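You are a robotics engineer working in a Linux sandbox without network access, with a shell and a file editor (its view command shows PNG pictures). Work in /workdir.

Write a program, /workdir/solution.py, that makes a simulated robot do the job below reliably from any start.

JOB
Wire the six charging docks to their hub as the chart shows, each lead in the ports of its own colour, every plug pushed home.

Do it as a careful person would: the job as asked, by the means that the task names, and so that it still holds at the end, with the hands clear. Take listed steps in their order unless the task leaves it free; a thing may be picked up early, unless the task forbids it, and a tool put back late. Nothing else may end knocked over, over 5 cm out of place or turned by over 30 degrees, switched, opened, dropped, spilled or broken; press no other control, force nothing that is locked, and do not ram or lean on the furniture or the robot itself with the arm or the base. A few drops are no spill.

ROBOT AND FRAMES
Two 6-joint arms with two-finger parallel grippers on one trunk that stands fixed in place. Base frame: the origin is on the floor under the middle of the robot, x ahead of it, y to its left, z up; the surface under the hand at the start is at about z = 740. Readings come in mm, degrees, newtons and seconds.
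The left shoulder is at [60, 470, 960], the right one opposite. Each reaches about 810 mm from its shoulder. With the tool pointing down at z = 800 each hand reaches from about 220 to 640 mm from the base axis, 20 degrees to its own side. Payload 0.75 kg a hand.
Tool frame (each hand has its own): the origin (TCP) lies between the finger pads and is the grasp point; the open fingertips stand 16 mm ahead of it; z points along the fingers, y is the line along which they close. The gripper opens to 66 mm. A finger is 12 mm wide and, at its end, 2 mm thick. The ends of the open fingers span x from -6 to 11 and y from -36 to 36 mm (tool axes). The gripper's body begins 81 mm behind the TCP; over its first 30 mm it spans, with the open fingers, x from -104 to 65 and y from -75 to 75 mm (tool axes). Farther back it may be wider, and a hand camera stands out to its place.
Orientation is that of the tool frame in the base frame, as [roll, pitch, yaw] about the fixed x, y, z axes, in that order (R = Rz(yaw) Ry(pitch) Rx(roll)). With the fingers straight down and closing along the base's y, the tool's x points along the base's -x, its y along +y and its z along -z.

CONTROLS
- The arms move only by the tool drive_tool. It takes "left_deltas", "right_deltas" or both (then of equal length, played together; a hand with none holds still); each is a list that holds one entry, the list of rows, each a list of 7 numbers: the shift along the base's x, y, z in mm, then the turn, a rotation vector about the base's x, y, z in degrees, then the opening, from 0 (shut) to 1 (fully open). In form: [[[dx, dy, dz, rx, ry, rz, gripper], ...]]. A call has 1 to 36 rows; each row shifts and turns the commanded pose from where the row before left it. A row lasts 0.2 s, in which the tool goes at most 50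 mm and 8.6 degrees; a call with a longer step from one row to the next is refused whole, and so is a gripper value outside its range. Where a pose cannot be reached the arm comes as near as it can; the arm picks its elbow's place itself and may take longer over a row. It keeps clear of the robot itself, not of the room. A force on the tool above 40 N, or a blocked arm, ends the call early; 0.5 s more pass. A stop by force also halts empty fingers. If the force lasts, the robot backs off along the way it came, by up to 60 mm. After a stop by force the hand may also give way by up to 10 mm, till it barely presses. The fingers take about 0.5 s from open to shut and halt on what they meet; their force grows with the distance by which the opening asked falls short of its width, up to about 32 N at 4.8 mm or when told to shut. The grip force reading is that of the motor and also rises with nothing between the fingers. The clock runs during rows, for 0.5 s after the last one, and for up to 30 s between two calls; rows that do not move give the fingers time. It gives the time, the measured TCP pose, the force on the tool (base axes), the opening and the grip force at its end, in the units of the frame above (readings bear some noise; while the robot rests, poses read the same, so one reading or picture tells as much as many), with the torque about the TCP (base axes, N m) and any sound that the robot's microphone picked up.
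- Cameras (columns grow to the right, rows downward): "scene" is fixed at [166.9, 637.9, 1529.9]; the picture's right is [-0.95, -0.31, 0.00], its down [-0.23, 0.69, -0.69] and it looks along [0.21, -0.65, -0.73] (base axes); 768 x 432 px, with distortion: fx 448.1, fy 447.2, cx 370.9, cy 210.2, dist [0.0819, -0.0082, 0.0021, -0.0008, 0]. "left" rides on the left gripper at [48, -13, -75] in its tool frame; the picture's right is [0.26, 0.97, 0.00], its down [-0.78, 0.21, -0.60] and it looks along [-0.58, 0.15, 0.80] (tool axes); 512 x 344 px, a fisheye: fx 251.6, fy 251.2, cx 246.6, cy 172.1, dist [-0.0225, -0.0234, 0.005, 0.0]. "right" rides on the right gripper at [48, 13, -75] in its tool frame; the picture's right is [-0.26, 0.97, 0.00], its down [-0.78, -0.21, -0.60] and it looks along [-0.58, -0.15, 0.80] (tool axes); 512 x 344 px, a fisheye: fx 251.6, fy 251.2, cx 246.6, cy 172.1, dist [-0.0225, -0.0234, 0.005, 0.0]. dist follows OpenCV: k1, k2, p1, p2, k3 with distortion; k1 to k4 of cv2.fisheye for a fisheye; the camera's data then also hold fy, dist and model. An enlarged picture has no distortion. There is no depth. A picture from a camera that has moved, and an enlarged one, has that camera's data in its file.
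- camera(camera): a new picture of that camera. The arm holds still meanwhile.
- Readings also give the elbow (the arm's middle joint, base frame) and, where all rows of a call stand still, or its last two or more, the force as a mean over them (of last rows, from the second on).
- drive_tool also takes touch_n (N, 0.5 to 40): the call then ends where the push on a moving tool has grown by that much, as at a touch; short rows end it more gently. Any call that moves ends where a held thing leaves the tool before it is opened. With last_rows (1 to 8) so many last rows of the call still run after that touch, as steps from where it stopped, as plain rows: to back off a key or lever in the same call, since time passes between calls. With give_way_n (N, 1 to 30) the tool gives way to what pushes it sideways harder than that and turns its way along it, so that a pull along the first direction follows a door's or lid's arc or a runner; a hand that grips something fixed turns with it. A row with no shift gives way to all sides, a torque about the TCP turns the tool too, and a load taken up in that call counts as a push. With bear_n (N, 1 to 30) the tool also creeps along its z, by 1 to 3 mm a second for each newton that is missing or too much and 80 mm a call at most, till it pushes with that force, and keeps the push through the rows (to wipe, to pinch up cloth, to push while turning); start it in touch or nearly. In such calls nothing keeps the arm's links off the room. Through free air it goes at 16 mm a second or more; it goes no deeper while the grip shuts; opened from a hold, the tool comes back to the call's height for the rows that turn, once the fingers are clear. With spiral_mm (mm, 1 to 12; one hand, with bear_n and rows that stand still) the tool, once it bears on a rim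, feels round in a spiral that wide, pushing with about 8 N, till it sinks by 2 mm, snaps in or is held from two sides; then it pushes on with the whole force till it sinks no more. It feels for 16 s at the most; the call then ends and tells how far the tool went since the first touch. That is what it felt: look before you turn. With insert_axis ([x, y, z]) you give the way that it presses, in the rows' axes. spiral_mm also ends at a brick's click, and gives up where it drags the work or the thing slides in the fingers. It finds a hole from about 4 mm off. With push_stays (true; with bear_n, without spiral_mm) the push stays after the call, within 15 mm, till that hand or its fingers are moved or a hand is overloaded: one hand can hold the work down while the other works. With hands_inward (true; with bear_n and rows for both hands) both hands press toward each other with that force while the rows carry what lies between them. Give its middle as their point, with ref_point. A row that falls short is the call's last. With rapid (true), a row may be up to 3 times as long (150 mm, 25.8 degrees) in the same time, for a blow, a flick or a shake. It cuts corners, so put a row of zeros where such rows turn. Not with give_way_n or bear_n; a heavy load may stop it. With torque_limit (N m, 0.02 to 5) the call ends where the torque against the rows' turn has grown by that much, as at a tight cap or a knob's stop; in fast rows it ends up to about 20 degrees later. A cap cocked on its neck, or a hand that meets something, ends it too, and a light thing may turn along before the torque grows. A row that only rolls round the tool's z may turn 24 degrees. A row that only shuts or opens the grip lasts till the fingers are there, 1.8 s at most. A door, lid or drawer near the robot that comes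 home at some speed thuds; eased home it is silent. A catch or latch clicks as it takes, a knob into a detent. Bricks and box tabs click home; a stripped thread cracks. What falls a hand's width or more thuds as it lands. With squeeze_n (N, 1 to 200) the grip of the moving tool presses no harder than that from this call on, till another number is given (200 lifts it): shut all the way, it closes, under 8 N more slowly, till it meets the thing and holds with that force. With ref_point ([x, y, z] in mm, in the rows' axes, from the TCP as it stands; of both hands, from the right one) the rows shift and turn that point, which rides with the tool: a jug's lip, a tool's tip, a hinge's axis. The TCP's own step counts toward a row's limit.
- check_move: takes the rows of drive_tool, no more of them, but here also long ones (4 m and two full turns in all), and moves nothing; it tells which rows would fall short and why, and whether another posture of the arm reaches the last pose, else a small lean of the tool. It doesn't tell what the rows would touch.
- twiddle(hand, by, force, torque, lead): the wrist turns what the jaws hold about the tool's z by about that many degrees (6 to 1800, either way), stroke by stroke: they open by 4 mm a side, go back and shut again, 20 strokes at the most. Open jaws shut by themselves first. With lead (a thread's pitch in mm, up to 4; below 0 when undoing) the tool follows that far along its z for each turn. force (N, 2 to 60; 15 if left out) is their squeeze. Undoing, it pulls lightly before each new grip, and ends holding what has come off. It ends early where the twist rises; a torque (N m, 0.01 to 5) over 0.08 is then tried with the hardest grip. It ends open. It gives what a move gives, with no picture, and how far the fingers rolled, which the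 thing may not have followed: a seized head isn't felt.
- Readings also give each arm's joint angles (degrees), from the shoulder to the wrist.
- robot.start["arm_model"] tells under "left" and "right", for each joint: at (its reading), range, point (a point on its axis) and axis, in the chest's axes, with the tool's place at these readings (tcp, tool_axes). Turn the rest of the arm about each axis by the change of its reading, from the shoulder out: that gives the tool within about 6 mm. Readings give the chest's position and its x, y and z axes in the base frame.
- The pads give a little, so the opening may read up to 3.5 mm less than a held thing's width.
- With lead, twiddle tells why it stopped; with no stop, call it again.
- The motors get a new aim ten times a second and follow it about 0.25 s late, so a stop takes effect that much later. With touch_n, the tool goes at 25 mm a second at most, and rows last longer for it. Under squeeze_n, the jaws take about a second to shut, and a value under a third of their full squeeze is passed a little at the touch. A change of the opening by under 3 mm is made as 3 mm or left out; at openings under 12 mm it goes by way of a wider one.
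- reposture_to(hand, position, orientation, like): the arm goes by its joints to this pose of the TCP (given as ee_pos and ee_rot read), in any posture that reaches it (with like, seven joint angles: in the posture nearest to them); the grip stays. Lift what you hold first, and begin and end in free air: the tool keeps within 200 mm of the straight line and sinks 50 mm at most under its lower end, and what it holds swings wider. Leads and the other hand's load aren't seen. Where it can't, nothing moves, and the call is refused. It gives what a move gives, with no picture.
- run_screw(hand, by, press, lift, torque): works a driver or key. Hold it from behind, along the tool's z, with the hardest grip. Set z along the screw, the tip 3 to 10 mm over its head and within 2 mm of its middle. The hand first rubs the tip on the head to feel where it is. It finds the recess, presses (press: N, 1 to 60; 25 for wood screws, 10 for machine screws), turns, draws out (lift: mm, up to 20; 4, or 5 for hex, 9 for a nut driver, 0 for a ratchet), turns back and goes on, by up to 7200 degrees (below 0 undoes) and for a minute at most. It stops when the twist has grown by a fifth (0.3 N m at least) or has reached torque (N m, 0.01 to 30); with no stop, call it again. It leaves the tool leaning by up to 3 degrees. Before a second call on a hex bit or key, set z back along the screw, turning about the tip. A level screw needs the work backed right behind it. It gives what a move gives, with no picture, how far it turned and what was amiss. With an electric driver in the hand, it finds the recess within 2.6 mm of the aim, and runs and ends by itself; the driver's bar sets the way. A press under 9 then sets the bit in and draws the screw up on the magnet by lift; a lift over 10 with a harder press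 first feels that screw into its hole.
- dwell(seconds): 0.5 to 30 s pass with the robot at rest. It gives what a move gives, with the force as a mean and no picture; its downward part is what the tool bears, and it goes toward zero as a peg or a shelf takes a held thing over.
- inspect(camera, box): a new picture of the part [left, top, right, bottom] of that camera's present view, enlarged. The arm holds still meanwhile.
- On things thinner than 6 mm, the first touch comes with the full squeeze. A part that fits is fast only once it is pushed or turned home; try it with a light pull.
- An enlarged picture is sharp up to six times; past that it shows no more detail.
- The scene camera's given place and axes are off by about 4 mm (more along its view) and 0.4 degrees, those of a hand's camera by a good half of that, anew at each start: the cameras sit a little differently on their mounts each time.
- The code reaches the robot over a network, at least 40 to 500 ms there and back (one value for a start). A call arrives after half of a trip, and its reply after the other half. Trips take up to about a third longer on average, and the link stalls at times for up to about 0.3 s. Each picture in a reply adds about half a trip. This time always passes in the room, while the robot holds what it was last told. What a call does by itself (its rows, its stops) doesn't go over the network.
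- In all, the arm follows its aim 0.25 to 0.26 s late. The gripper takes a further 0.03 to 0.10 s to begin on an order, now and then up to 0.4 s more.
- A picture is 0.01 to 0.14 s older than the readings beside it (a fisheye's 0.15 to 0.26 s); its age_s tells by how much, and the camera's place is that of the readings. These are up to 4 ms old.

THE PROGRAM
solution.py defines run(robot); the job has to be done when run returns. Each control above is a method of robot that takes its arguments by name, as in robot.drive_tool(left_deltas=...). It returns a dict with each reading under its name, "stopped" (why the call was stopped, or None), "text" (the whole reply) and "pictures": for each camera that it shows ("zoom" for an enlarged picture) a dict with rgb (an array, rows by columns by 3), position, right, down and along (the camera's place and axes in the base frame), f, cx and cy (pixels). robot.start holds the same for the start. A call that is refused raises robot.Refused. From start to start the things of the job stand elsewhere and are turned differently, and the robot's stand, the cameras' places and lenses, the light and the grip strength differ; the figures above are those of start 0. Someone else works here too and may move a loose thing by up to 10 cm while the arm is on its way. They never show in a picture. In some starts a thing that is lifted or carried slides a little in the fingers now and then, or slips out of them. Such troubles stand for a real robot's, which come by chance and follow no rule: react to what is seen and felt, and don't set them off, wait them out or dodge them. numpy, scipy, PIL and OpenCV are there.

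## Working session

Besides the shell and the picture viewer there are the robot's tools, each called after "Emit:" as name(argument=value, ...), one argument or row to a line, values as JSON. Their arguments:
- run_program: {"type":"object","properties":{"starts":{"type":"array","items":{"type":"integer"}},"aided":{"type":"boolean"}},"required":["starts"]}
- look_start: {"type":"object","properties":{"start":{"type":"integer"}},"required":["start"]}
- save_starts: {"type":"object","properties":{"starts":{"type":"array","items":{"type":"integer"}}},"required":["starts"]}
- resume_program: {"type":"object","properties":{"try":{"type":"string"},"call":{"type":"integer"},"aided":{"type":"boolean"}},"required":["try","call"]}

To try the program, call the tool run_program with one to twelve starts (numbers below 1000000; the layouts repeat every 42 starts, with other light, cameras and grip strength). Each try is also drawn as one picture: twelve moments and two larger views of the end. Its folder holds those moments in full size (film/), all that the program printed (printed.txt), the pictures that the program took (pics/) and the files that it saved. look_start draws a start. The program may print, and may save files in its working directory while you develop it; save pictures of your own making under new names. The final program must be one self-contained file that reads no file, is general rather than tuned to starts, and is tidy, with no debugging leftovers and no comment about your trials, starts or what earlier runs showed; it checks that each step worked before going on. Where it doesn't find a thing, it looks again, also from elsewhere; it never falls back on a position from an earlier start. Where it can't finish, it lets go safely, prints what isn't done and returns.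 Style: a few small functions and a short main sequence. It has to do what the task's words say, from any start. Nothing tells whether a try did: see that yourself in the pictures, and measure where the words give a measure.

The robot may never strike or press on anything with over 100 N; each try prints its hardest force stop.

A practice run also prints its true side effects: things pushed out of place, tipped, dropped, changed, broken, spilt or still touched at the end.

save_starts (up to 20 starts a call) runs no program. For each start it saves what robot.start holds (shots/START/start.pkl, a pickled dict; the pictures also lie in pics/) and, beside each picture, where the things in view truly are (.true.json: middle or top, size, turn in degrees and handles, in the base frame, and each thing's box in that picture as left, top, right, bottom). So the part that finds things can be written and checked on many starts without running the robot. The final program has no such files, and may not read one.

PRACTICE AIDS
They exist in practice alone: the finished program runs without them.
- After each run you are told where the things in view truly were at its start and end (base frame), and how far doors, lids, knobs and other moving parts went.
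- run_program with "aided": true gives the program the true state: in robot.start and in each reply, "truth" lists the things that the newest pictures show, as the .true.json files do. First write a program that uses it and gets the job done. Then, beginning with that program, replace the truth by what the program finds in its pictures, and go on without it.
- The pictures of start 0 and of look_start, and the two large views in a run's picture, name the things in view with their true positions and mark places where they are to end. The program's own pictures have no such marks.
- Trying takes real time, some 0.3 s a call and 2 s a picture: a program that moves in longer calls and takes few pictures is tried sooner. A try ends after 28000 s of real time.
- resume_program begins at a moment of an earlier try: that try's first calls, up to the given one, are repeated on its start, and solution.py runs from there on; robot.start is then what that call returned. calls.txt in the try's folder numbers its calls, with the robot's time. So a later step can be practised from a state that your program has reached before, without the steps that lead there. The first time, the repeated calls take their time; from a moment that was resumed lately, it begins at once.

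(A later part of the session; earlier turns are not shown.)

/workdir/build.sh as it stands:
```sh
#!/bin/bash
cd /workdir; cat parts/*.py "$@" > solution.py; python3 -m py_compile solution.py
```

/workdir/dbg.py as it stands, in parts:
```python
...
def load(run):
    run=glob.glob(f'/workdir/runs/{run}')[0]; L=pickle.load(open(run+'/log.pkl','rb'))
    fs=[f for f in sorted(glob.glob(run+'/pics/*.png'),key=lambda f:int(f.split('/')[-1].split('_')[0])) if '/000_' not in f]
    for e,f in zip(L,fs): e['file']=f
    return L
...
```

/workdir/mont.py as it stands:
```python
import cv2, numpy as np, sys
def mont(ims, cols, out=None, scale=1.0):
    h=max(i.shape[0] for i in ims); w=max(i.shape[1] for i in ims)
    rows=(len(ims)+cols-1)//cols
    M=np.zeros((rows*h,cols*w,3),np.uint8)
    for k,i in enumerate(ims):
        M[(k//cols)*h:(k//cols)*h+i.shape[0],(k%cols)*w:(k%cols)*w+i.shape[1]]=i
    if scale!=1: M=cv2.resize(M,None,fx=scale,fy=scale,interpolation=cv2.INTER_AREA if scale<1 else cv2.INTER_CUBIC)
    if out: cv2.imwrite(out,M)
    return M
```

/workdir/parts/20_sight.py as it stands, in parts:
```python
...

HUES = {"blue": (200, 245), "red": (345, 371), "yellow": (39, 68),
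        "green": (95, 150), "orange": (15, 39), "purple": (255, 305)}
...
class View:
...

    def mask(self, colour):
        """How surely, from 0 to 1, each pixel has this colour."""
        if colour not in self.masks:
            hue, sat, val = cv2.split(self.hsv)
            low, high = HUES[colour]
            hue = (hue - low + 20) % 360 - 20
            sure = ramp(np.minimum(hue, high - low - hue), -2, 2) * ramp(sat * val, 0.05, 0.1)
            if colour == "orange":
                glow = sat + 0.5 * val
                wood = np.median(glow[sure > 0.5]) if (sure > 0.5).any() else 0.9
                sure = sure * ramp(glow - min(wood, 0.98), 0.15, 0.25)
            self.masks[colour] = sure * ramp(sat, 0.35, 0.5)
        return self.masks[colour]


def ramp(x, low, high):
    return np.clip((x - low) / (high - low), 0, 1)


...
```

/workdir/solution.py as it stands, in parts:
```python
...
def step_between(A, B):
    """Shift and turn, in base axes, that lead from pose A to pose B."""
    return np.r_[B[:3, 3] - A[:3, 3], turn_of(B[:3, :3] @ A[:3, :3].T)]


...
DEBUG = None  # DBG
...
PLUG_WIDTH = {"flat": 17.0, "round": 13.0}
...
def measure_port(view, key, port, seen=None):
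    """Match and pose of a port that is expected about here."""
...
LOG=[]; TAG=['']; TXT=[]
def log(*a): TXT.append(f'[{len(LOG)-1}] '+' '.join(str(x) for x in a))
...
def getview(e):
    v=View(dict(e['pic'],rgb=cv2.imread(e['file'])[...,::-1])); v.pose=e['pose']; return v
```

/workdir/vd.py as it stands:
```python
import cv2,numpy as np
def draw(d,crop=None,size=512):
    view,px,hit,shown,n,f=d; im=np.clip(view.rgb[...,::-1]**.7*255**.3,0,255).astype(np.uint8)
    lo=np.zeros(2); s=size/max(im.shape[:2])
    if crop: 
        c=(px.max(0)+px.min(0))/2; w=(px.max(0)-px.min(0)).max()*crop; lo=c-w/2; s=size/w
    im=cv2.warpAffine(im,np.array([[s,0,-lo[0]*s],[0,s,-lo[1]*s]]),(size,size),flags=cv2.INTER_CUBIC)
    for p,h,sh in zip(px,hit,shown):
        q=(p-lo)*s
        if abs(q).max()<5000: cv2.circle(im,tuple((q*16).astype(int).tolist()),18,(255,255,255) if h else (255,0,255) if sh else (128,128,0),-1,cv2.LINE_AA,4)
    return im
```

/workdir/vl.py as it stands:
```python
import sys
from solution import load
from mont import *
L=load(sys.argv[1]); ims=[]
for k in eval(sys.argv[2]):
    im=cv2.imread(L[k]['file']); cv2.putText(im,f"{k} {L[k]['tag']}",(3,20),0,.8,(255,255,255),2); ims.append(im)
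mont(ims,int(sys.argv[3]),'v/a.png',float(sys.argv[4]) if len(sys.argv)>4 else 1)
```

View /workdir/v/a.png

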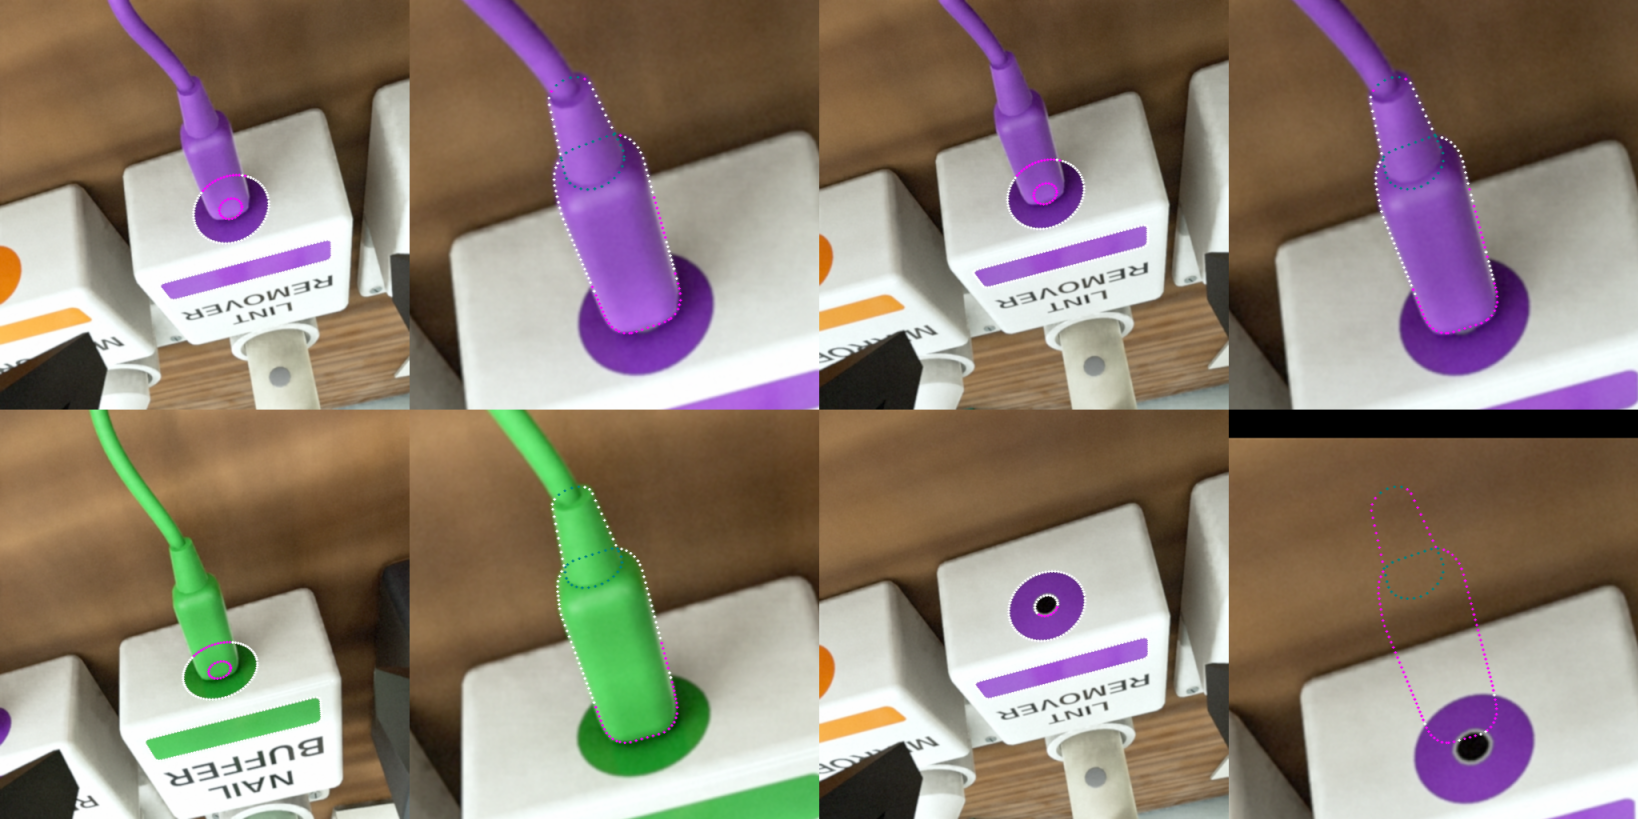

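```bash
cd /workdir && grep "^\[\(63\|64\|65\|179\|180\)\]" runs/017_start0/log.txt | cut -c1-140; grep "^\[10[1-4]\]" runs/017_start3/log.txt | cut -c1-140; grep -h "home?" runs/017_start{0,3,19}/log.txt | awk '{print $4,$5}' | tr -d '[' | awk '{printf "%s ", $1}'; echo; grep "^\[43[3-5]\]" runs/017_start10/log.txt | cut -c1-140; grep -n "home?" runs/017_start10/log.txt | tail -50 | cut -c1-60 | awk '{printf "%s %s %s| ", $1,$4,$5}'; python3 -c "
import json;print(json.load(open('shots/10/pics/000_scene.true.json'))['things'][0])"; ls runs/017_start10/film
```

```text
[63] held [0.62 0.62 0.62 0.62 0.62] [ 0.18 -0.08  2.09 -0.64  0.14 -0.4 ] 15.9
[64] port [ 1.53 -1.37 -1.55] [1.   0.   0.51]
[64]   from [-13.66   1.01   0.89   0.    -0.19  -0.05]
[64]   push 0 [-10.55   1.98   0.78] [-13.  -13.7   5.9] 
[64]   push 8 [-8.26  1.36  0.67] [-13.4  -3.3   4.3] 
[64]   push 14 [-4.87  0.33  0.76] [-19.2  -4.8   0.9] ['heard: snap']
[64] swing right 0 [ 52.84  57.68  46.   -32.83  58.46  66.74]
[65] port [-2.71  0.17 -0.59] [0.8 1.  0. ]
[65] home? 0.5 [-0.66 -0.46  0.03  0.11 -0.04  1.3 ] [0.57 1.  ]
[65] RESULT ('blue', 'flat') True
[65] swing right 0 [ 55.67   6.44  94.32 -10.33  72.7   58.15]
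[179] port [-1.86  1.96  0.19] [0.81 1.   0.  ]
[179] home? 0.51 [-1.03  0.43 -0.   -0.09 -0.27 -1.04] [0.54 1.  ]
[179] PRESS ('blue', 'flat') 15.9
[179]   push 0 [-2.69 -0.66 -0.08] [-12.2 -13.    3.7] 
[179]   push 8 [-2.19 -0.66  0.02] [-18.3 -10.4   3.6] 
[179]   push 14 [-0.9  -1.28 -0.28] [-25.2  -9.9   3.2] 
[179]   push 19 [-0.7  -1.38 -0.48] [-24.    0.3   6.6] 
[179]   push 23 [-0.6  -1.39 -0.59] [-31.9  -6.6   4.5] 
[179]   push 27 [-0.6  -1.39 -0.59] [-29.6   0.    4.6] 
[179]   push 30 [-0.4  -1.39 -0.59] [-32.3  -1.5   2.8] 
[179] swing right 0 [ 52.84  57.68  46.   -32.83  58.46  66.74]
[180] port [-2.86  0.39 -0.61] [0.81 1.   0.  ]
[180] home? 0.52 [ 0.64  0.3  -0.03 -0.5  -0.21 -0.25] [0.53 0.94]
[180] swing right 0 [ -1.96 -11.41 110.84  -0.3   90.61  -1.98]
[180] swing left 0 [ 46.25  47.71  61.68 -21.66  54.51  55.58]
[101] held [0.97] [-0.05  0.15 -2.34 -0.68  0.4  -0.77] 12.0
[102] port [ 1.03  0.04 -0.41] [0.98 1.   1.  ]
[102]   from [-13.61  -0.47   1.41   0.06  -0.17  -0.21]
[102]   push 0 [-7.6  -0.18 -0.97] [-6.6  0.4  2.3] 
[102]   push 8 [-7.09 -0.28 -1.08] [-15.8   1.8   5. ] 
[102]   push 14 [-4.69  0.09 -0.44] [-14.4   1.6   2. ] 
[102]   push 19 [-3.19  0.09 -0.44] [-23.2   0.5   4.2] 
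[102]   push 23 [-0.28 -0.03 -0.52] [-23.2   2.    0.7] ['heard: snap']
[102] swing right 0 [ 12.04  15.72 117.86  -9.03  27.15  19.43]
[103] port [ 1.4  -0.2  -0.76] [0.68 1.   0.  ]
[103] home? 0.76 [-1.13 -0.17 -0.07 -0.16  0.22  0.55] [0.94 0.95]
[103] PRESS ('orange', 'round') 12.1
[103]   push 0 [-3.47 -0.22  0.53] [-8.5 -0.9  5.6] 
[103]   push 8 [-3.26 -0.12  0.43] [-16.7   1.5   5.4] 
[103]   push 14 [-2.65 -0.04  0.24] [-20.5   0.6   5.8] 
[103]   push 19 [-1.96  0.27  0.24] [-23.8   1.2   3.3] 
[103]   push 23 [-1.66  0.38  0.03] [-30.   2.   7.] 
[103]   push 27 [-1.56  0.48 -0.07] [-34.8   1.5   7.8] 
[103] swing right 0 [ 12.04  15.72 117.86  -9.03  27.15  19.43]
[104] port [ 1.53 -0.35 -0.62] [0.71 1.   0.  ]
[104] home? 0.76 [-0.18  0.09 -0.05 -0.91  0.1  -0.14] [0.94 1.  ]
[104] RESULT ('orange', 'round') True
[104] swing right 0 [ -1.96 -11.42 110.84  -0.3   90.61  -1.97]
[104] swing left 0 [ 37.88 -14.01 117.54  -7.93  67.17  40.33]
0.95 0.85 -0.66 0.27 1.06 0.44 0.82 -0.12 0.66 0.17 -0.44 0.09 0.41 0.6 0.12 -0.04 -0.09 0.48 0.2 -1.03 0.64 -0.3 -0.46 0.09 0.12 0.44 0.68 0.13 -0.02 -0.07 0.47 0.2 0.58 -0.33 -0.51 0.08 1.07 0.1 0.59 1.16 0.84 0.56 -0.11 -1.13 -0.18 -0.4 0.71 -0.35 0.14 -0.12 0. -0.14 0.44 0.45 -0.07 0.51 -0.35 0.43 -0.44 -0.42 0.67 1.03 0.72 0.64 0.41 0.73 1.06 0.12 0.22 -0.39 -0.74 0.41 -0.77 -0.38 0.52 0.07 0.32 0.31 -0.17 0.62 0.38 0.9 -0.67 -0.79 0.14 
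[433] held [0.58 0.62 0.87] [-1.44 -0.07 -3.33 -0.41  5.49 -0.49] 11.8
[434] port [ 1.74  1.09 -3.62] [0.6  0.   0.48]
[434]   from [-13.5    0.6    0.09   0.17   0.2    0.25]
[434]   push 0 [-8.5   0.01 -0.84] [-11.3  -1.   11.1] 
[434]   push 8 [-8.32 -0.36 -1.31] [-18.8  -1.2  10.2] 
[434]   push 14 [-8.05 -0.23 -2.21] [-24.2  -0.1  11.5] 
[434]   push 19 [-5.1  -0.48 -1.63] [-14.6  -0.6   1. ] 
[434]   push 23 [-3.44 -0.64 -1.63] [-27.1  -1.    6.8] 
[434]   push 27 [-2.82 -0.77 -2.39] [-35.3  -0.8  11. ] 
[435] held [0.9] [-2.24  0.01 -2.63  1.51  1.05  0.04] 11.8
[435] lay down [-145.    0.  -24.] [  0.     0.   -91.32] True False
[435] swing right 80 [ 38.61  20.15 128.17 -33.18  64.24 153.37]
[435] SETBACK it found no way there; nothing moved
[435] swing right 0 [ 15.02   5.89 145.15  47.01 -14.28 -33.5 ]
1117:[673] [-1.51 0.22| 1127:[674] [-1.52 0.19| 1135:[675] [-1.46 0.17| 1143:[676] [-1.49 0.19| 1151:[677] [-0.06 0.14| 1154:[678] [ 0.34| 1157:[679] [ 0.09| 1160:[680] [ 0.21| 1163:[681] [-0.15 0.46| 1166:[682] [ 0.39| 1197:[691] [ 0.3| 1201:[692] [ 0.02| 1204:[693] [ 0.13| 1207:[694] [ 0.23| 1460:[919] [-1.59 0.24| 1468:[920] [-1.54 0.24| 1476:[921] [-1.51 0.22| 1485:[922] [-1.51 0.21| 1494:[923] [-1.48 0.2| 1503:[924] [-1.44 0.17| 1511:[925] [-1.53 0.19| 1520:[926] [-1.53 0.26| 1529:[927] [-0.02 0.12| 1532:[928] [ 0.33| 1535:[929] [ 0.2| 1538:[930] [ 0.22| 1541:[931] [-0.05 0.57| 1544:[932] [ 0.28| 1547:[933] [ 0.3| 1551:[934] [ 0.15| 1554:[935] [ 0.16| 1557:[936] [ 0.36| 1795:[1138] [-1.33 0.17| 1806:[1139] [-1.47 0.16| 1815:[1140] [-1.49 0.23| 1824:[1141] [-1.46 0.19| 1834:[1142] [-1.54 0.17| 1843:[1143] [-1.52 0.2| 1851:[1144] [-1.59 0.19| 1862:[1145] [-1.48 0.24| 1871:[1146] [-0.02 0.14| 1874:[1147] [ 0.32| 1877:[1148] [ 0.24| 1880:[1149] [ 0.18| 1883:[1150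] [-0.05 0.62| 1886:[1151] [ 0.29| 1889:[1152] [ 0.27| 1893:[1153] [ 0.02| 1896:[1154] [ 0.18| 1899:[1155] [ 0.28| {'name': 'blue lead', 'centre': [210.0, -39.0, 742.0], 'corners': [[211.0, 107.0, 746.0], [210.0, -187.0, 746.0], [210.0, -187.0, 746.0], [211.0, 107.0, 746.0]], 'top_z': 746.0, 'box': [320, 161, 367, 237]}
00_0s.png
01_72s.png
02_153s.png
03_373s.png
04_640s.png
05_879s.png
06_1202s.png
07_1642s.png
08_2127s.png
09_2615s.png
10_3054s.png
11_3534s.png
```

```bash
cd /workdir && cat > t10.py <<'E'
import sys,solution as S
from solution import *
from vd import draw
from mont import mont
ims=[]
for run,k in eval(sys.argv[1]):
    L=load(run); e=L[k]; key=e['key']; view=getview(e); port=L[0]['ports'][key]; S.DEBUG=[]; S.LOG.append({})
    half=PLUG_WIDTH[key[1]]/2; sign=1 if e['cam']=='left' else -1
    def past_fingers(view, T, points, owner):
        return (abs(points[:, 1] * sign - 5.5) < half + 5) & (points[:, 2] > -12.5)
    match, seen = measure_port(view, key, port, past_fingers)
    print(k,match,step_between(port,seen)[:3])
    ims+=[draw(S.DEBUG[0])]
mont(ims,3,'v/a.png',1)
E
python3 t10.py "[('017_start10',434),('017_start10',441),('017_start10',206),('017_start0',64),('017_start19',39),('017_start3',102)]"; grep -h "^\[[0-9]*\] port" runs/017_start19/log.txt | head -5; for s in 0 3 19 10; do grep -c "heard: snap" runs/017_start$s/log.txt;  grep -c "  from" runs/017_start$s/log.txt; done
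```

```text
434 0.5391304347826087 [ 1.74  1.09 -3.62]
441 0.4656521739130435 [ 3.34  0.59 -3.32]
206 1.0 [ 0.75  0.96 -1.  ]
64 0.7564102564102564 [ 1.53 -1.37 -1.55]
39 0.6747776033490319 [ 4.   -1.2  -0.62]
102 1.0 [ 1.03  0.04 -0.41]
[39] port [ 4.   -1.2  -0.62] [0.84 0.   0.51]
[40] port [-0.97 -0.67  0.2 ] [0.66 0.99 0.  ]
[45] port [ 1.04 -0.38 -0.34] [1.   0.88 0.85]
[46] port [-0.11 -0.4   0.46] [0.81 1.   0.  ]
[54] port [ 0.4  -0.63 -0.36] [1.   0.65 0.82]
12
12
12
12
12
13
11
12
```

View /workdir/v/a.png

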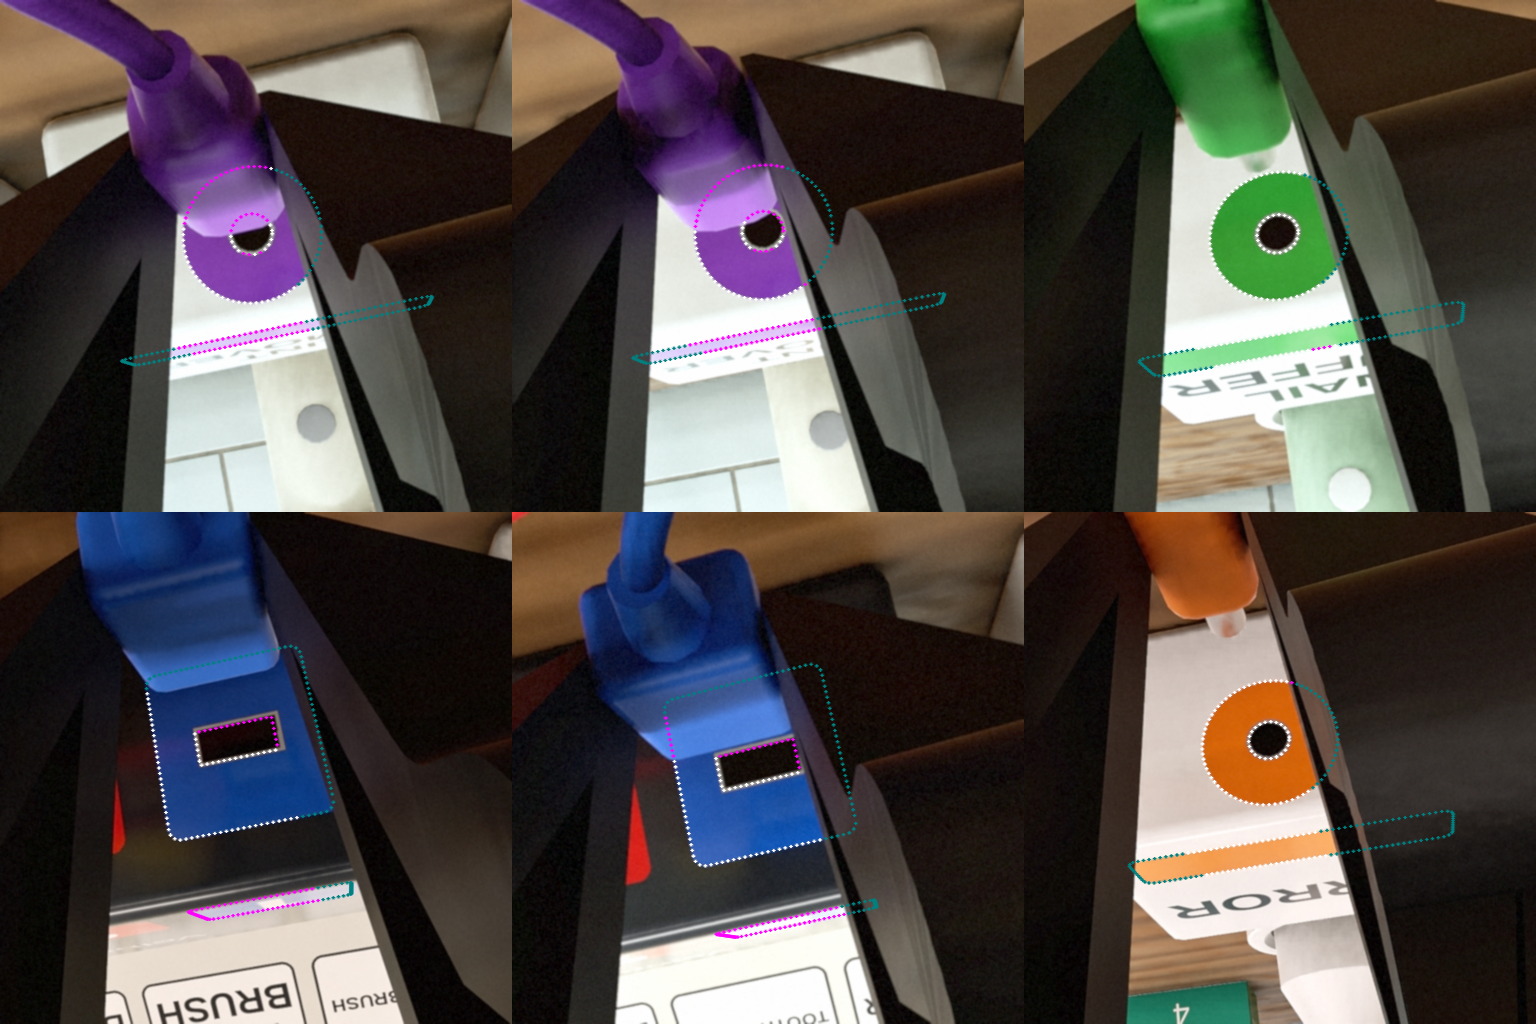

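```bash
cd /workdir && grep -B4 "found no way" runs/017_start10/log.txt | grep -v "lying\|crowded\|hover\|down [0-9]" | cut -c1-130 | awk '!s[$0]++' | sed -n '1,4p;26,80p'; sed -n 1,30p t6.py | head -30; python3 - <<'E'
import pickle
s=pickle.load(open('shots/10/start.pkl','rb'))
print(s['arm_model']['right'])
E
```

```text
[86] GRIP ('blue', 'flat') right (44, -22, -30, -1) False 306.3
[86] swing right 0 [ 52.69  38.85  94.93  11.43  93.33 160.83]
[86] SETBACK it found no way there; nothing moved
--
[265] shut 756.4 [0.78 0.26 2.21] F [-2.7  3.4  8.2] w 12.0  
[265] swing right 130 [  3.07  12.86 160.69   5.   -38.52  -0.85]
[265] lay down [-85.  30. -24.] [ 0.    0.   43.68] True False
[265] swing right 0 [-29.23  12.49 149.69 -91.58 -42.51  25.61]
[265] SETBACK it found no way there; nothing moved
[412] shut 1125.0 [0.83 0.74 2.1 ] F [0.2 1.7 5.2] w 11.8  
[412] swing right 80 [ 26.91  11.51 151.82  43.32 -26.28 -17.89]
[412] lay down [-85.  90. -24.] [ 0.    0.   -1.32] True False
[412] swing right 0 [ 41.97  10.76 147.06  71.94 -27.59 -34.02]
[412] SETBACK it found no way there; nothing moved
[434]   push 27 [-2.82 -0.77 -2.39] [-35.3  -0.8  11. ] 
[435] held [0.9] [-2.24  0.01 -2.63  1.51  1.05  0.04] 11.8
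[435] lay down [-145.    0.  -24.] [  0.     0.   -91.32] True False
[435] swing right 80 [ 38.61  20.15 128.17 -33.18  64.24 153.37]
[435] SETBACK it found no way there; nothing moved
[444] shut 1407.9 [ 0.47 -1.64  0.98] F [ 2.2 -1.5  7.5] w 13.5  
[444] lay down [-85.   0. -24.] [ 0.    0.   -1.32] True False
[444] swing left 0 [ 44.81  22.26 110.99 -10.69  39.98  51.28]
[444] SETBACK it found no way there; nothing moved
[447] shut 1441.9 [0.49 0.91 1.65] F [-2.   4.1  8.4] w 13.2  
[447] lay down [-85.   0. -24.] [ 0.    0.   -1.32] True False
[447] swing left 40 [  35.65   35.79   88.22   11.68   73.08 -150.78]
[447] SETBACK it found no way there; nothing moved
[450] shut 1476.1 [ 0.66 -1.    2.63] F [ 1.4 -1.6  3.9] w 12.0  
[450] lay down [-85.   0. -24.] [ 0.    0.   -1.32] True False
[450] swing left 40 [  35.65   35.79   88.22   11.68   73.08 -150.78]
[450] SETBACK it found no way there; nothing moved
[453] shut 1509.9 [ 0.92 -1.07  3.46] F [-2.   3.2  2.9] w 12.0  
[453] lay down [-85.   0. -24.] [ 0.    0.   -1.32] True False
[453] swing left 40 [  35.65   35.79   88.22   11.68   73.08 -150.78]
[453] SETBACK it found no way there; nothing moved
import solution as S, time
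from solution import *
from vd import draw
from mont import mont
L=load('016_start0'); ims=[]
for i,c,mid in [(25,'purple',[356,-252,746]),(39,'green',[455,-209,746]),(45,'green',[458,-211,746]),(52,'green',[457,-210,746]),(64,'green',[475,-112,746]),(77,'blue',[409,-7,746]),(107,'yellow',[316,-70,746]),(137,'purple',[441,-425,746]),(144,'orange',[492,-384,746]),(248,'yellow',[467,-85,746]),(250,'yellow',[326,142,746]),(271,'blue',[444,283,746])]:
    t=time.time(); v=getview(L[i]); m,k,T=fit_lying(v,c,{'flat','round'},np.array(mid,float)); print(i,TXT[-1],round(time.time()-t,1))
    S.DEBUG=[]; refit_lying(v,c,k,T,0); ims.append(draw(S.DEBUG[-1],1.6,380)); S.DEBUG=None
mont(ims,4,'v/a.png',1)
{'at': [7.59, 1.93, 0.0, 90.95, -0.12, 87.72, 7.44], 'range': [[-175.0, 175.0], [-104.0, 70.0], [0.0, 0.0], [2.0, 178.0], [-175.0, 175.0], [-105.0, 126.0], [-175.0, 175.0]], 'point': [[60.0, -470.0, -48.1], [60.0, -470.0, 0.0], [60.0, -470.0, 0.0], [129.0, -460.8, 297.8], [327.0, -434.4, 287.8], [426.0, -421.2, 282.8], [424.9, -421.6, 178.0]], 'axis': [[0.0, 0.0, 1.0], [-0.1321, 0.9912, 0.0], [0.0, 0.0, 0.0], [-0.1321, 0.9912, 0.0], [0.99, 0.132, -0.0502], [-0.1322, 0.9912, -0.0022], [-0.0101, -0.0035, -0.9999]], 'slides': [False, False, False, False, False, False, False], 'tcp': [424.1, -421.9, 83.0], 'tool_axes': [[-1.0, -0.0019, 0.0093], [-0.0019, 1.0, -0.0035], [-0.0093, -0.0035, -1.0]]}
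```

```bash
cd /workdir && grep "^\[1[0-3][0-9]\]" runs/017_start0/log.txt | grep "crowded\|hover\|shut\|held" | cut -c1-110; python3 vl.py 017_start0 "[102,103,106,107,117,118,121,122,123,125,126,127,129,130,131,133,134,135,137,138]" 5 0.62
```

```text
[102] crowded [0.28 0.26 0.25 0.3  0.22 0.28 0.19] -5 0
[103] hover 0.89 [ 0.53  1.31  1.14 -1.1   0.66 -0.56]
[103] shut 405.9 [ 0.59  0.19 -4.81] F [0.9 0.3 1.2] w 12.2  
[104] held [0.08 0.07 0.02 0.07 0.03] [ 0.08 -0.22  0.15 -1.12 -0.16  0.04] 12.2
[106] crowded [0.15 0.27 0.3  0.08 0.3  0.05 0.32] 3 0
[107] hover 0.63 [-2.89 -1.56  3.81 12.41  2.79  4.4 ]
[107] shut 434.3 [6.35 0.48 4.26] F [-1.6 -2.1  7. ] w 11.6  
[117] crowded [0.   0.   0.   0.   0.16 0.   0.46] -1 0
[118] hover 0.42 [-1.33 -1.62  1.46  5.98 -0.51  3.67]
[118] shut 464.7 [ 1.09  0.53 -2.42] F [-0.8 -0.5 -0.3] w 11.9  
[119] held [0.05 0.05 0.06 0.05 0.02] [-0.08 -0.25 -0.    0.64 -0.14  0.  ] 11.9
[121] crowded [0.02 0.02 0.01 0.02 0.   0.01 0.02] -1 0
[122] hover 0.99 [-4.97  2.92  4.29 18.55 14.31 -2.06]
[122] shut 491.4 [ 2.59 -0.31 -2.85] F [-0.3  1.  -0.3] w 15.9  
[123] held [0.51 0.53 0.46 0.53 0.51] [ 0.46 -0.4   1.18  2.71  0.19 -0.21] 15.9
[125] crowded [0.04 0.04 0.04 0.03 0.01 0.02 0.  ] -1 0
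[126] hover 0.89 [-4.92  2.79  4.51 -7.05 -2.72 -1.49]
[126] shut 518.0 [ 2.74 -0.64 -1.32] F [-2.3 -0.5  0.6] w 16.2  
[127] held [0.51 0.55 0.46 0.53 0.57] [-0.54 -0.31  0.58  2.32  2.13  0.18] 16.2
[129] crowded [0.   0.   0.   0.   0.   0.   0.12] -1 0
[130] hover 0.89 [ -4.72   1.38   2.69 -17.18   0.37   0.35]
[130] shut 545.2 [ 1.65  1.42 -3.44] F [0.8 0.9 0.4] w 15.9  
[131] held [0.53 0.59 0.53 0.59 0.41] [ 0.96 -0.16  1.69  0.88 -0.59 -0.02] 15.9
[133] crowded [0. 0. 0. 0. 0. 0. 0.] -1 0
[134] hover 0.93 [ -4.76   0.8    3.86 -23.28  -1.55   0.54]
[134] shut 572.3 [ 1.4  -0.35 -3.79] F [-1.  -0.1  0.3] w 16.2  
[135] held [0.47 0.52 0.54 0.53 0.53] [-0.13 -0.03  0.72 -0.56  2.38  0.03] 16.2
[137] crowded [0.   0.   0.   0.   0.   0.   0.02] -1 0
[138] hover 0.99 [-4.4   1.58  3.94 17.65 -2.13  0.72]
[138] shut 598.6 [ 0.97 -0.8  -3.77] F [0.9 1.1 0.1] w 11.9  
[139] held [0.95] [ 1.24  0.07  0.38 -1.58  1.96  0.32] 11.9
```

View /workdir/v/a.png

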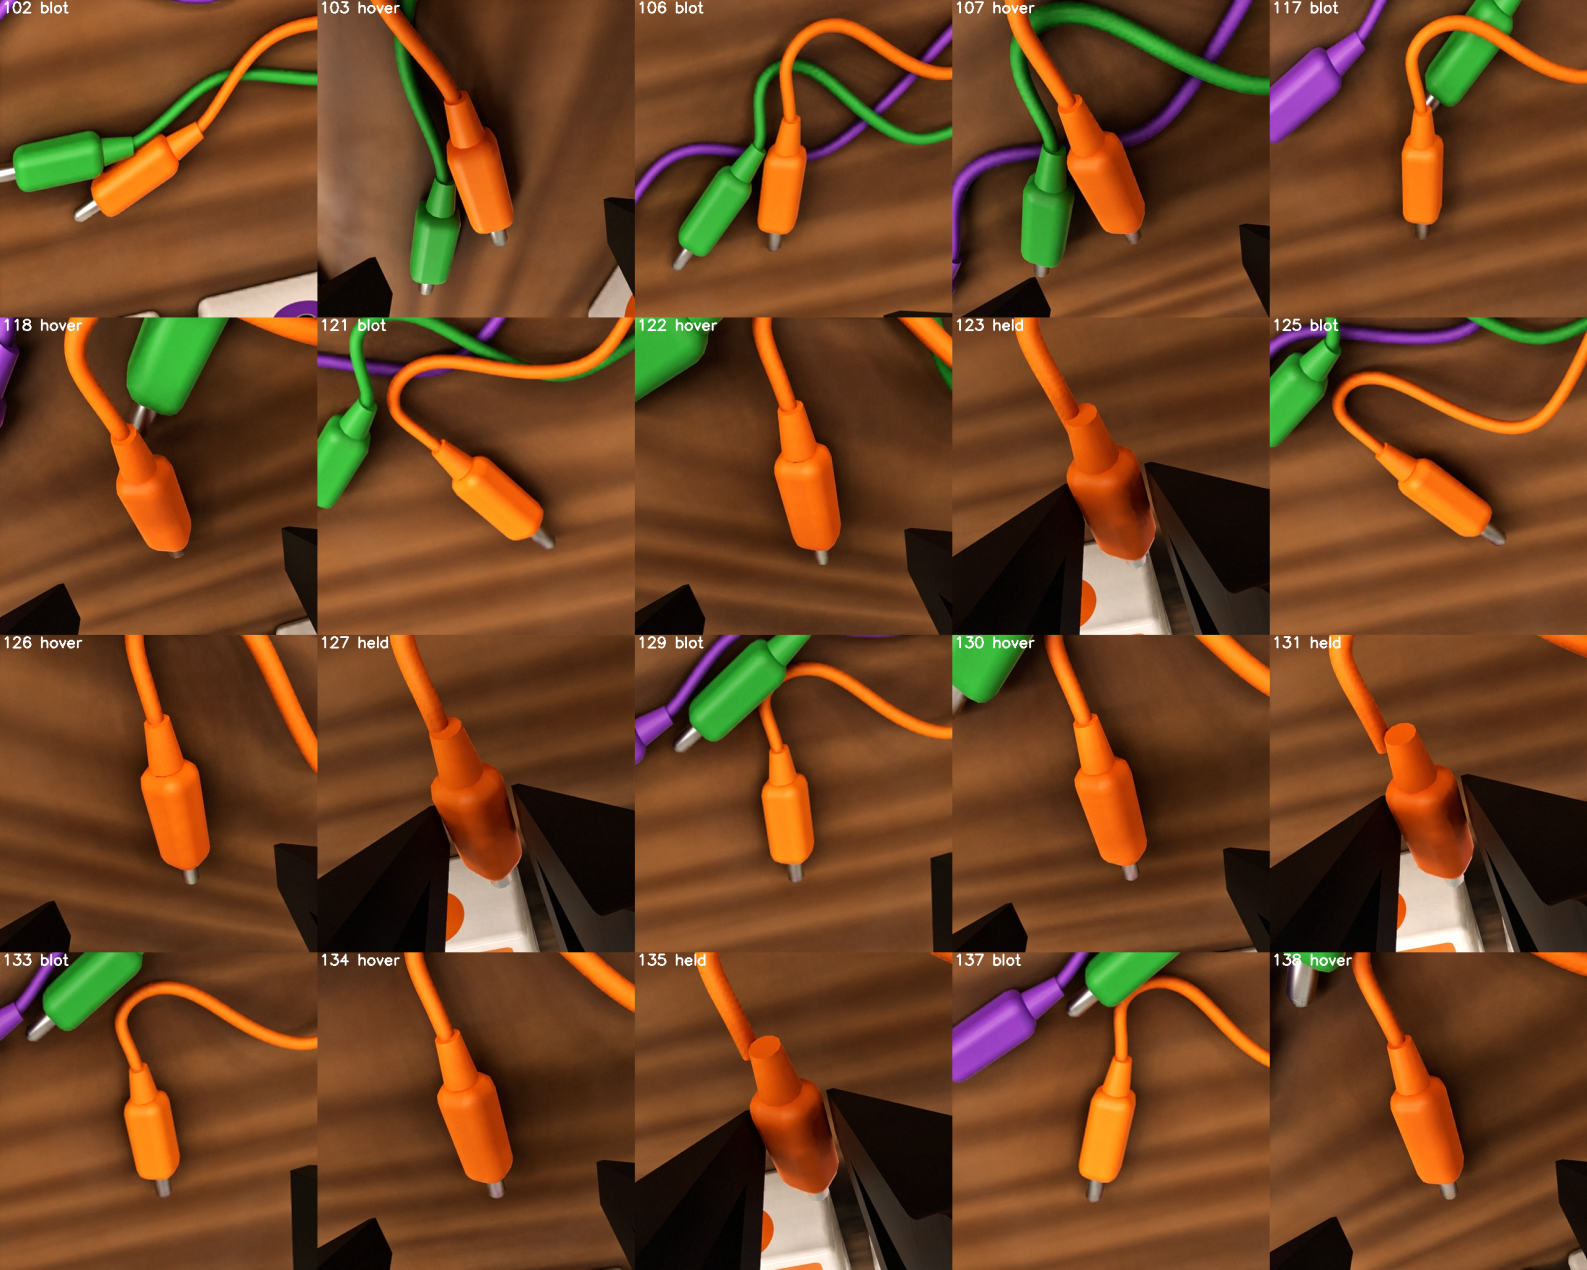

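```bash
cd /workdir
cat > h1.py <<'E'
from solution import *
from mont import mont
import glob
ims=[]
def hist(files,name):
    H=np.zeros((100,100))
    for f in files:
        im=cv2.GaussianBlur(cv2.imread(f)[...,::-1].astype(np.float32)/255,(0,0),.7); h,s,v=cv2.split(cv2.cvtColor(im,cv2.COLOR_RGB2HSV))
        g=cv2.morphologyEx(im,cv2.MORPH_GRADIENT,np.ones((3,3))).max(2)
        m=(s>.45)&(g<.08); h=(h+20)%360
        H+=np.histogram2d(1-v[m],h[m],bins=100,range=[[-1e-6,1],[0,100]])[0]
    im=cv2.applyColorMap(np.clip(np.log1p(H)/np.log(H.max()+2)*255,0,255).astype(np.uint8),cv2.COLORMAP_TURBO); im=cv2.resize(im,(400,300),interpolation=cv2.INTER_NEAREST)
    for x in (0,11,15,39,68): cv2.line(im,((x+20)*4,0),((x+20)*4,300),(255,255,255),1)
    cv2.putText(im,name,(3,290),0,.6,(255,255,255),1); ims.append(im)
for r in ['017_start0','017_start3','017_start10','017_start19']:
    hist([e['file'] for e in load(r)[:200]],r)
for r in ['009_start1','009_start18']:
    hist(glob.glob(f'runs/{r}/pics/*.png'),r)
for i in range(0,40,4): hist([f'shots/{j}/pics/000_{c}.png' for c in ('left','right') for j in range(i,i+4)],f'shots{i}')
mont(ims,4,'v/a.png')
E
python3 h1.py
```

```text
(no output)
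```

View /workdir/v/a.png

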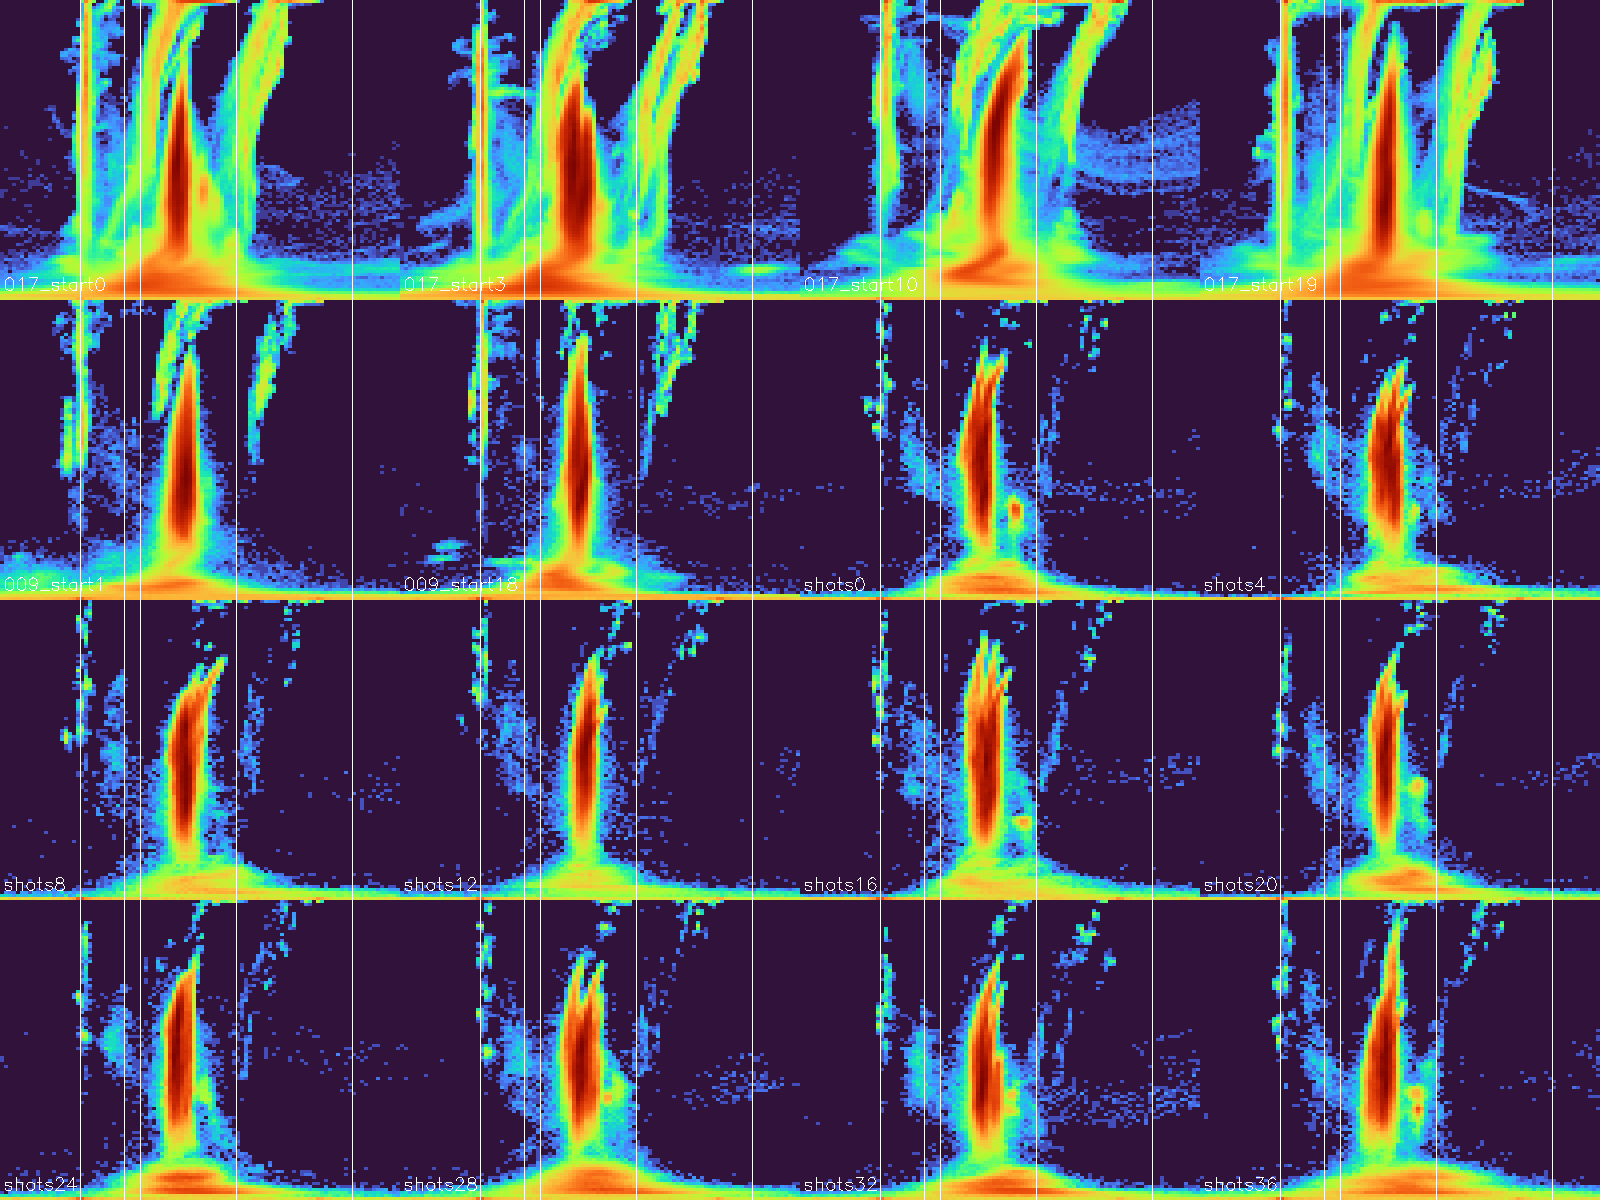

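```bash
cd /workdir && cp -r parts parts_017 && python3 - <<'E'
p='parts/20_sight.py'; s=open(p).read()
a=s.index('HUES = {'); b=s.index('GAMMA')
s=s[:a]+'''HUES = {"blue": (200, 245), "red": (-15, 7), "yellow": (34, 62),
        "green": (90, 150), "orange": (7, 34), "purple": (255, 305)}
WOOD_HUE, WOOD_GLOW = 24.5, 0.9
'''+s[b:]
a=s.index('    def mask(self'); b=s.index('def ramp')
s=s[:a]+'''    def mask(self, colour):
        """How surely, from 0 to 1, each pixel has this colour; warm colours are judged against the wood."""
        if colour not in self.masks:
            hue, sat, val = cv2.split(self.hsv)
            hue, (low, high) = (hue + 30) % 360 - 30, HUES[colour]
            wood = (abs(hue - 26) < 10) & (abs(sat - 0.55) < 0.28) & (abs(val - 0.5) < 0.3)
            warmth = ramp(hue, 0, 25) * (hue < 75)
            hue = hue - 12 * val ** 3 * warmth
            hue -= (np.median(np.r_[hue[wood], [WOOD_HUE] * 2000]) - WOOD_HUE) * warmth
            sure = ramp(np.minimum(hue - low, high - hue), -2, 2) * ramp(sat * val, 0.05, 0.1) * ramp(sat, 0.3, 0.45)
            if colour == "orange":
                glow = sat + 0.5 * val + 0.012 * np.maximum(WOOD_HUE - hue, 0)
                sure *= ramp(glow - np.median(np.r_[glow[wood], [WOOD_GLOW] * 2000]), 0.16, 0.26)
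            self.masks[colour] = sure.astype(np.float32)
        return self.masks[colour]


'''+s[b:]
open(p,'w').write(s)
E
./build.sh dbg.py; cat > vm.py <<'E'
import sys
from solution import *
from mont import *
ims=[]
for run,k in eval(sys.argv[1]):
    e=load(run)[k]; v=getview(e); im=cv2.imread(e['file'])
    m=sum(v.mask(c)[...,None]*np.array(b) for c,b in dict(orange=(0,140,255),yellow=(0,255,255),red=(0,0,255),green=(0,200,0),blue=(255,100,0),purple=(255,0,200)).items())
    cv2.putText(im,f"{run[9:]} {k} {e['tag']}",(3,20),0,.8,(255,255,255),2); ims+=[im,np.clip(m,0,255).astype(np.uint8)]
mont(ims,int(sys.argv[3]) if len(sys.argv)>3 else 8,'v/a.png',float(sys.argv[2]))
E
python3 vm.py "[('017_start10',k) for k in (29,30,48,111,166,167,168,13,264,265,76,77)]+[('017_start0',k) for k in (104,119,122,139,140,141,20,81)]+[('017_start3',k) for k in (99,101,103,60)]" 0.42
```

```text
(no output)
```

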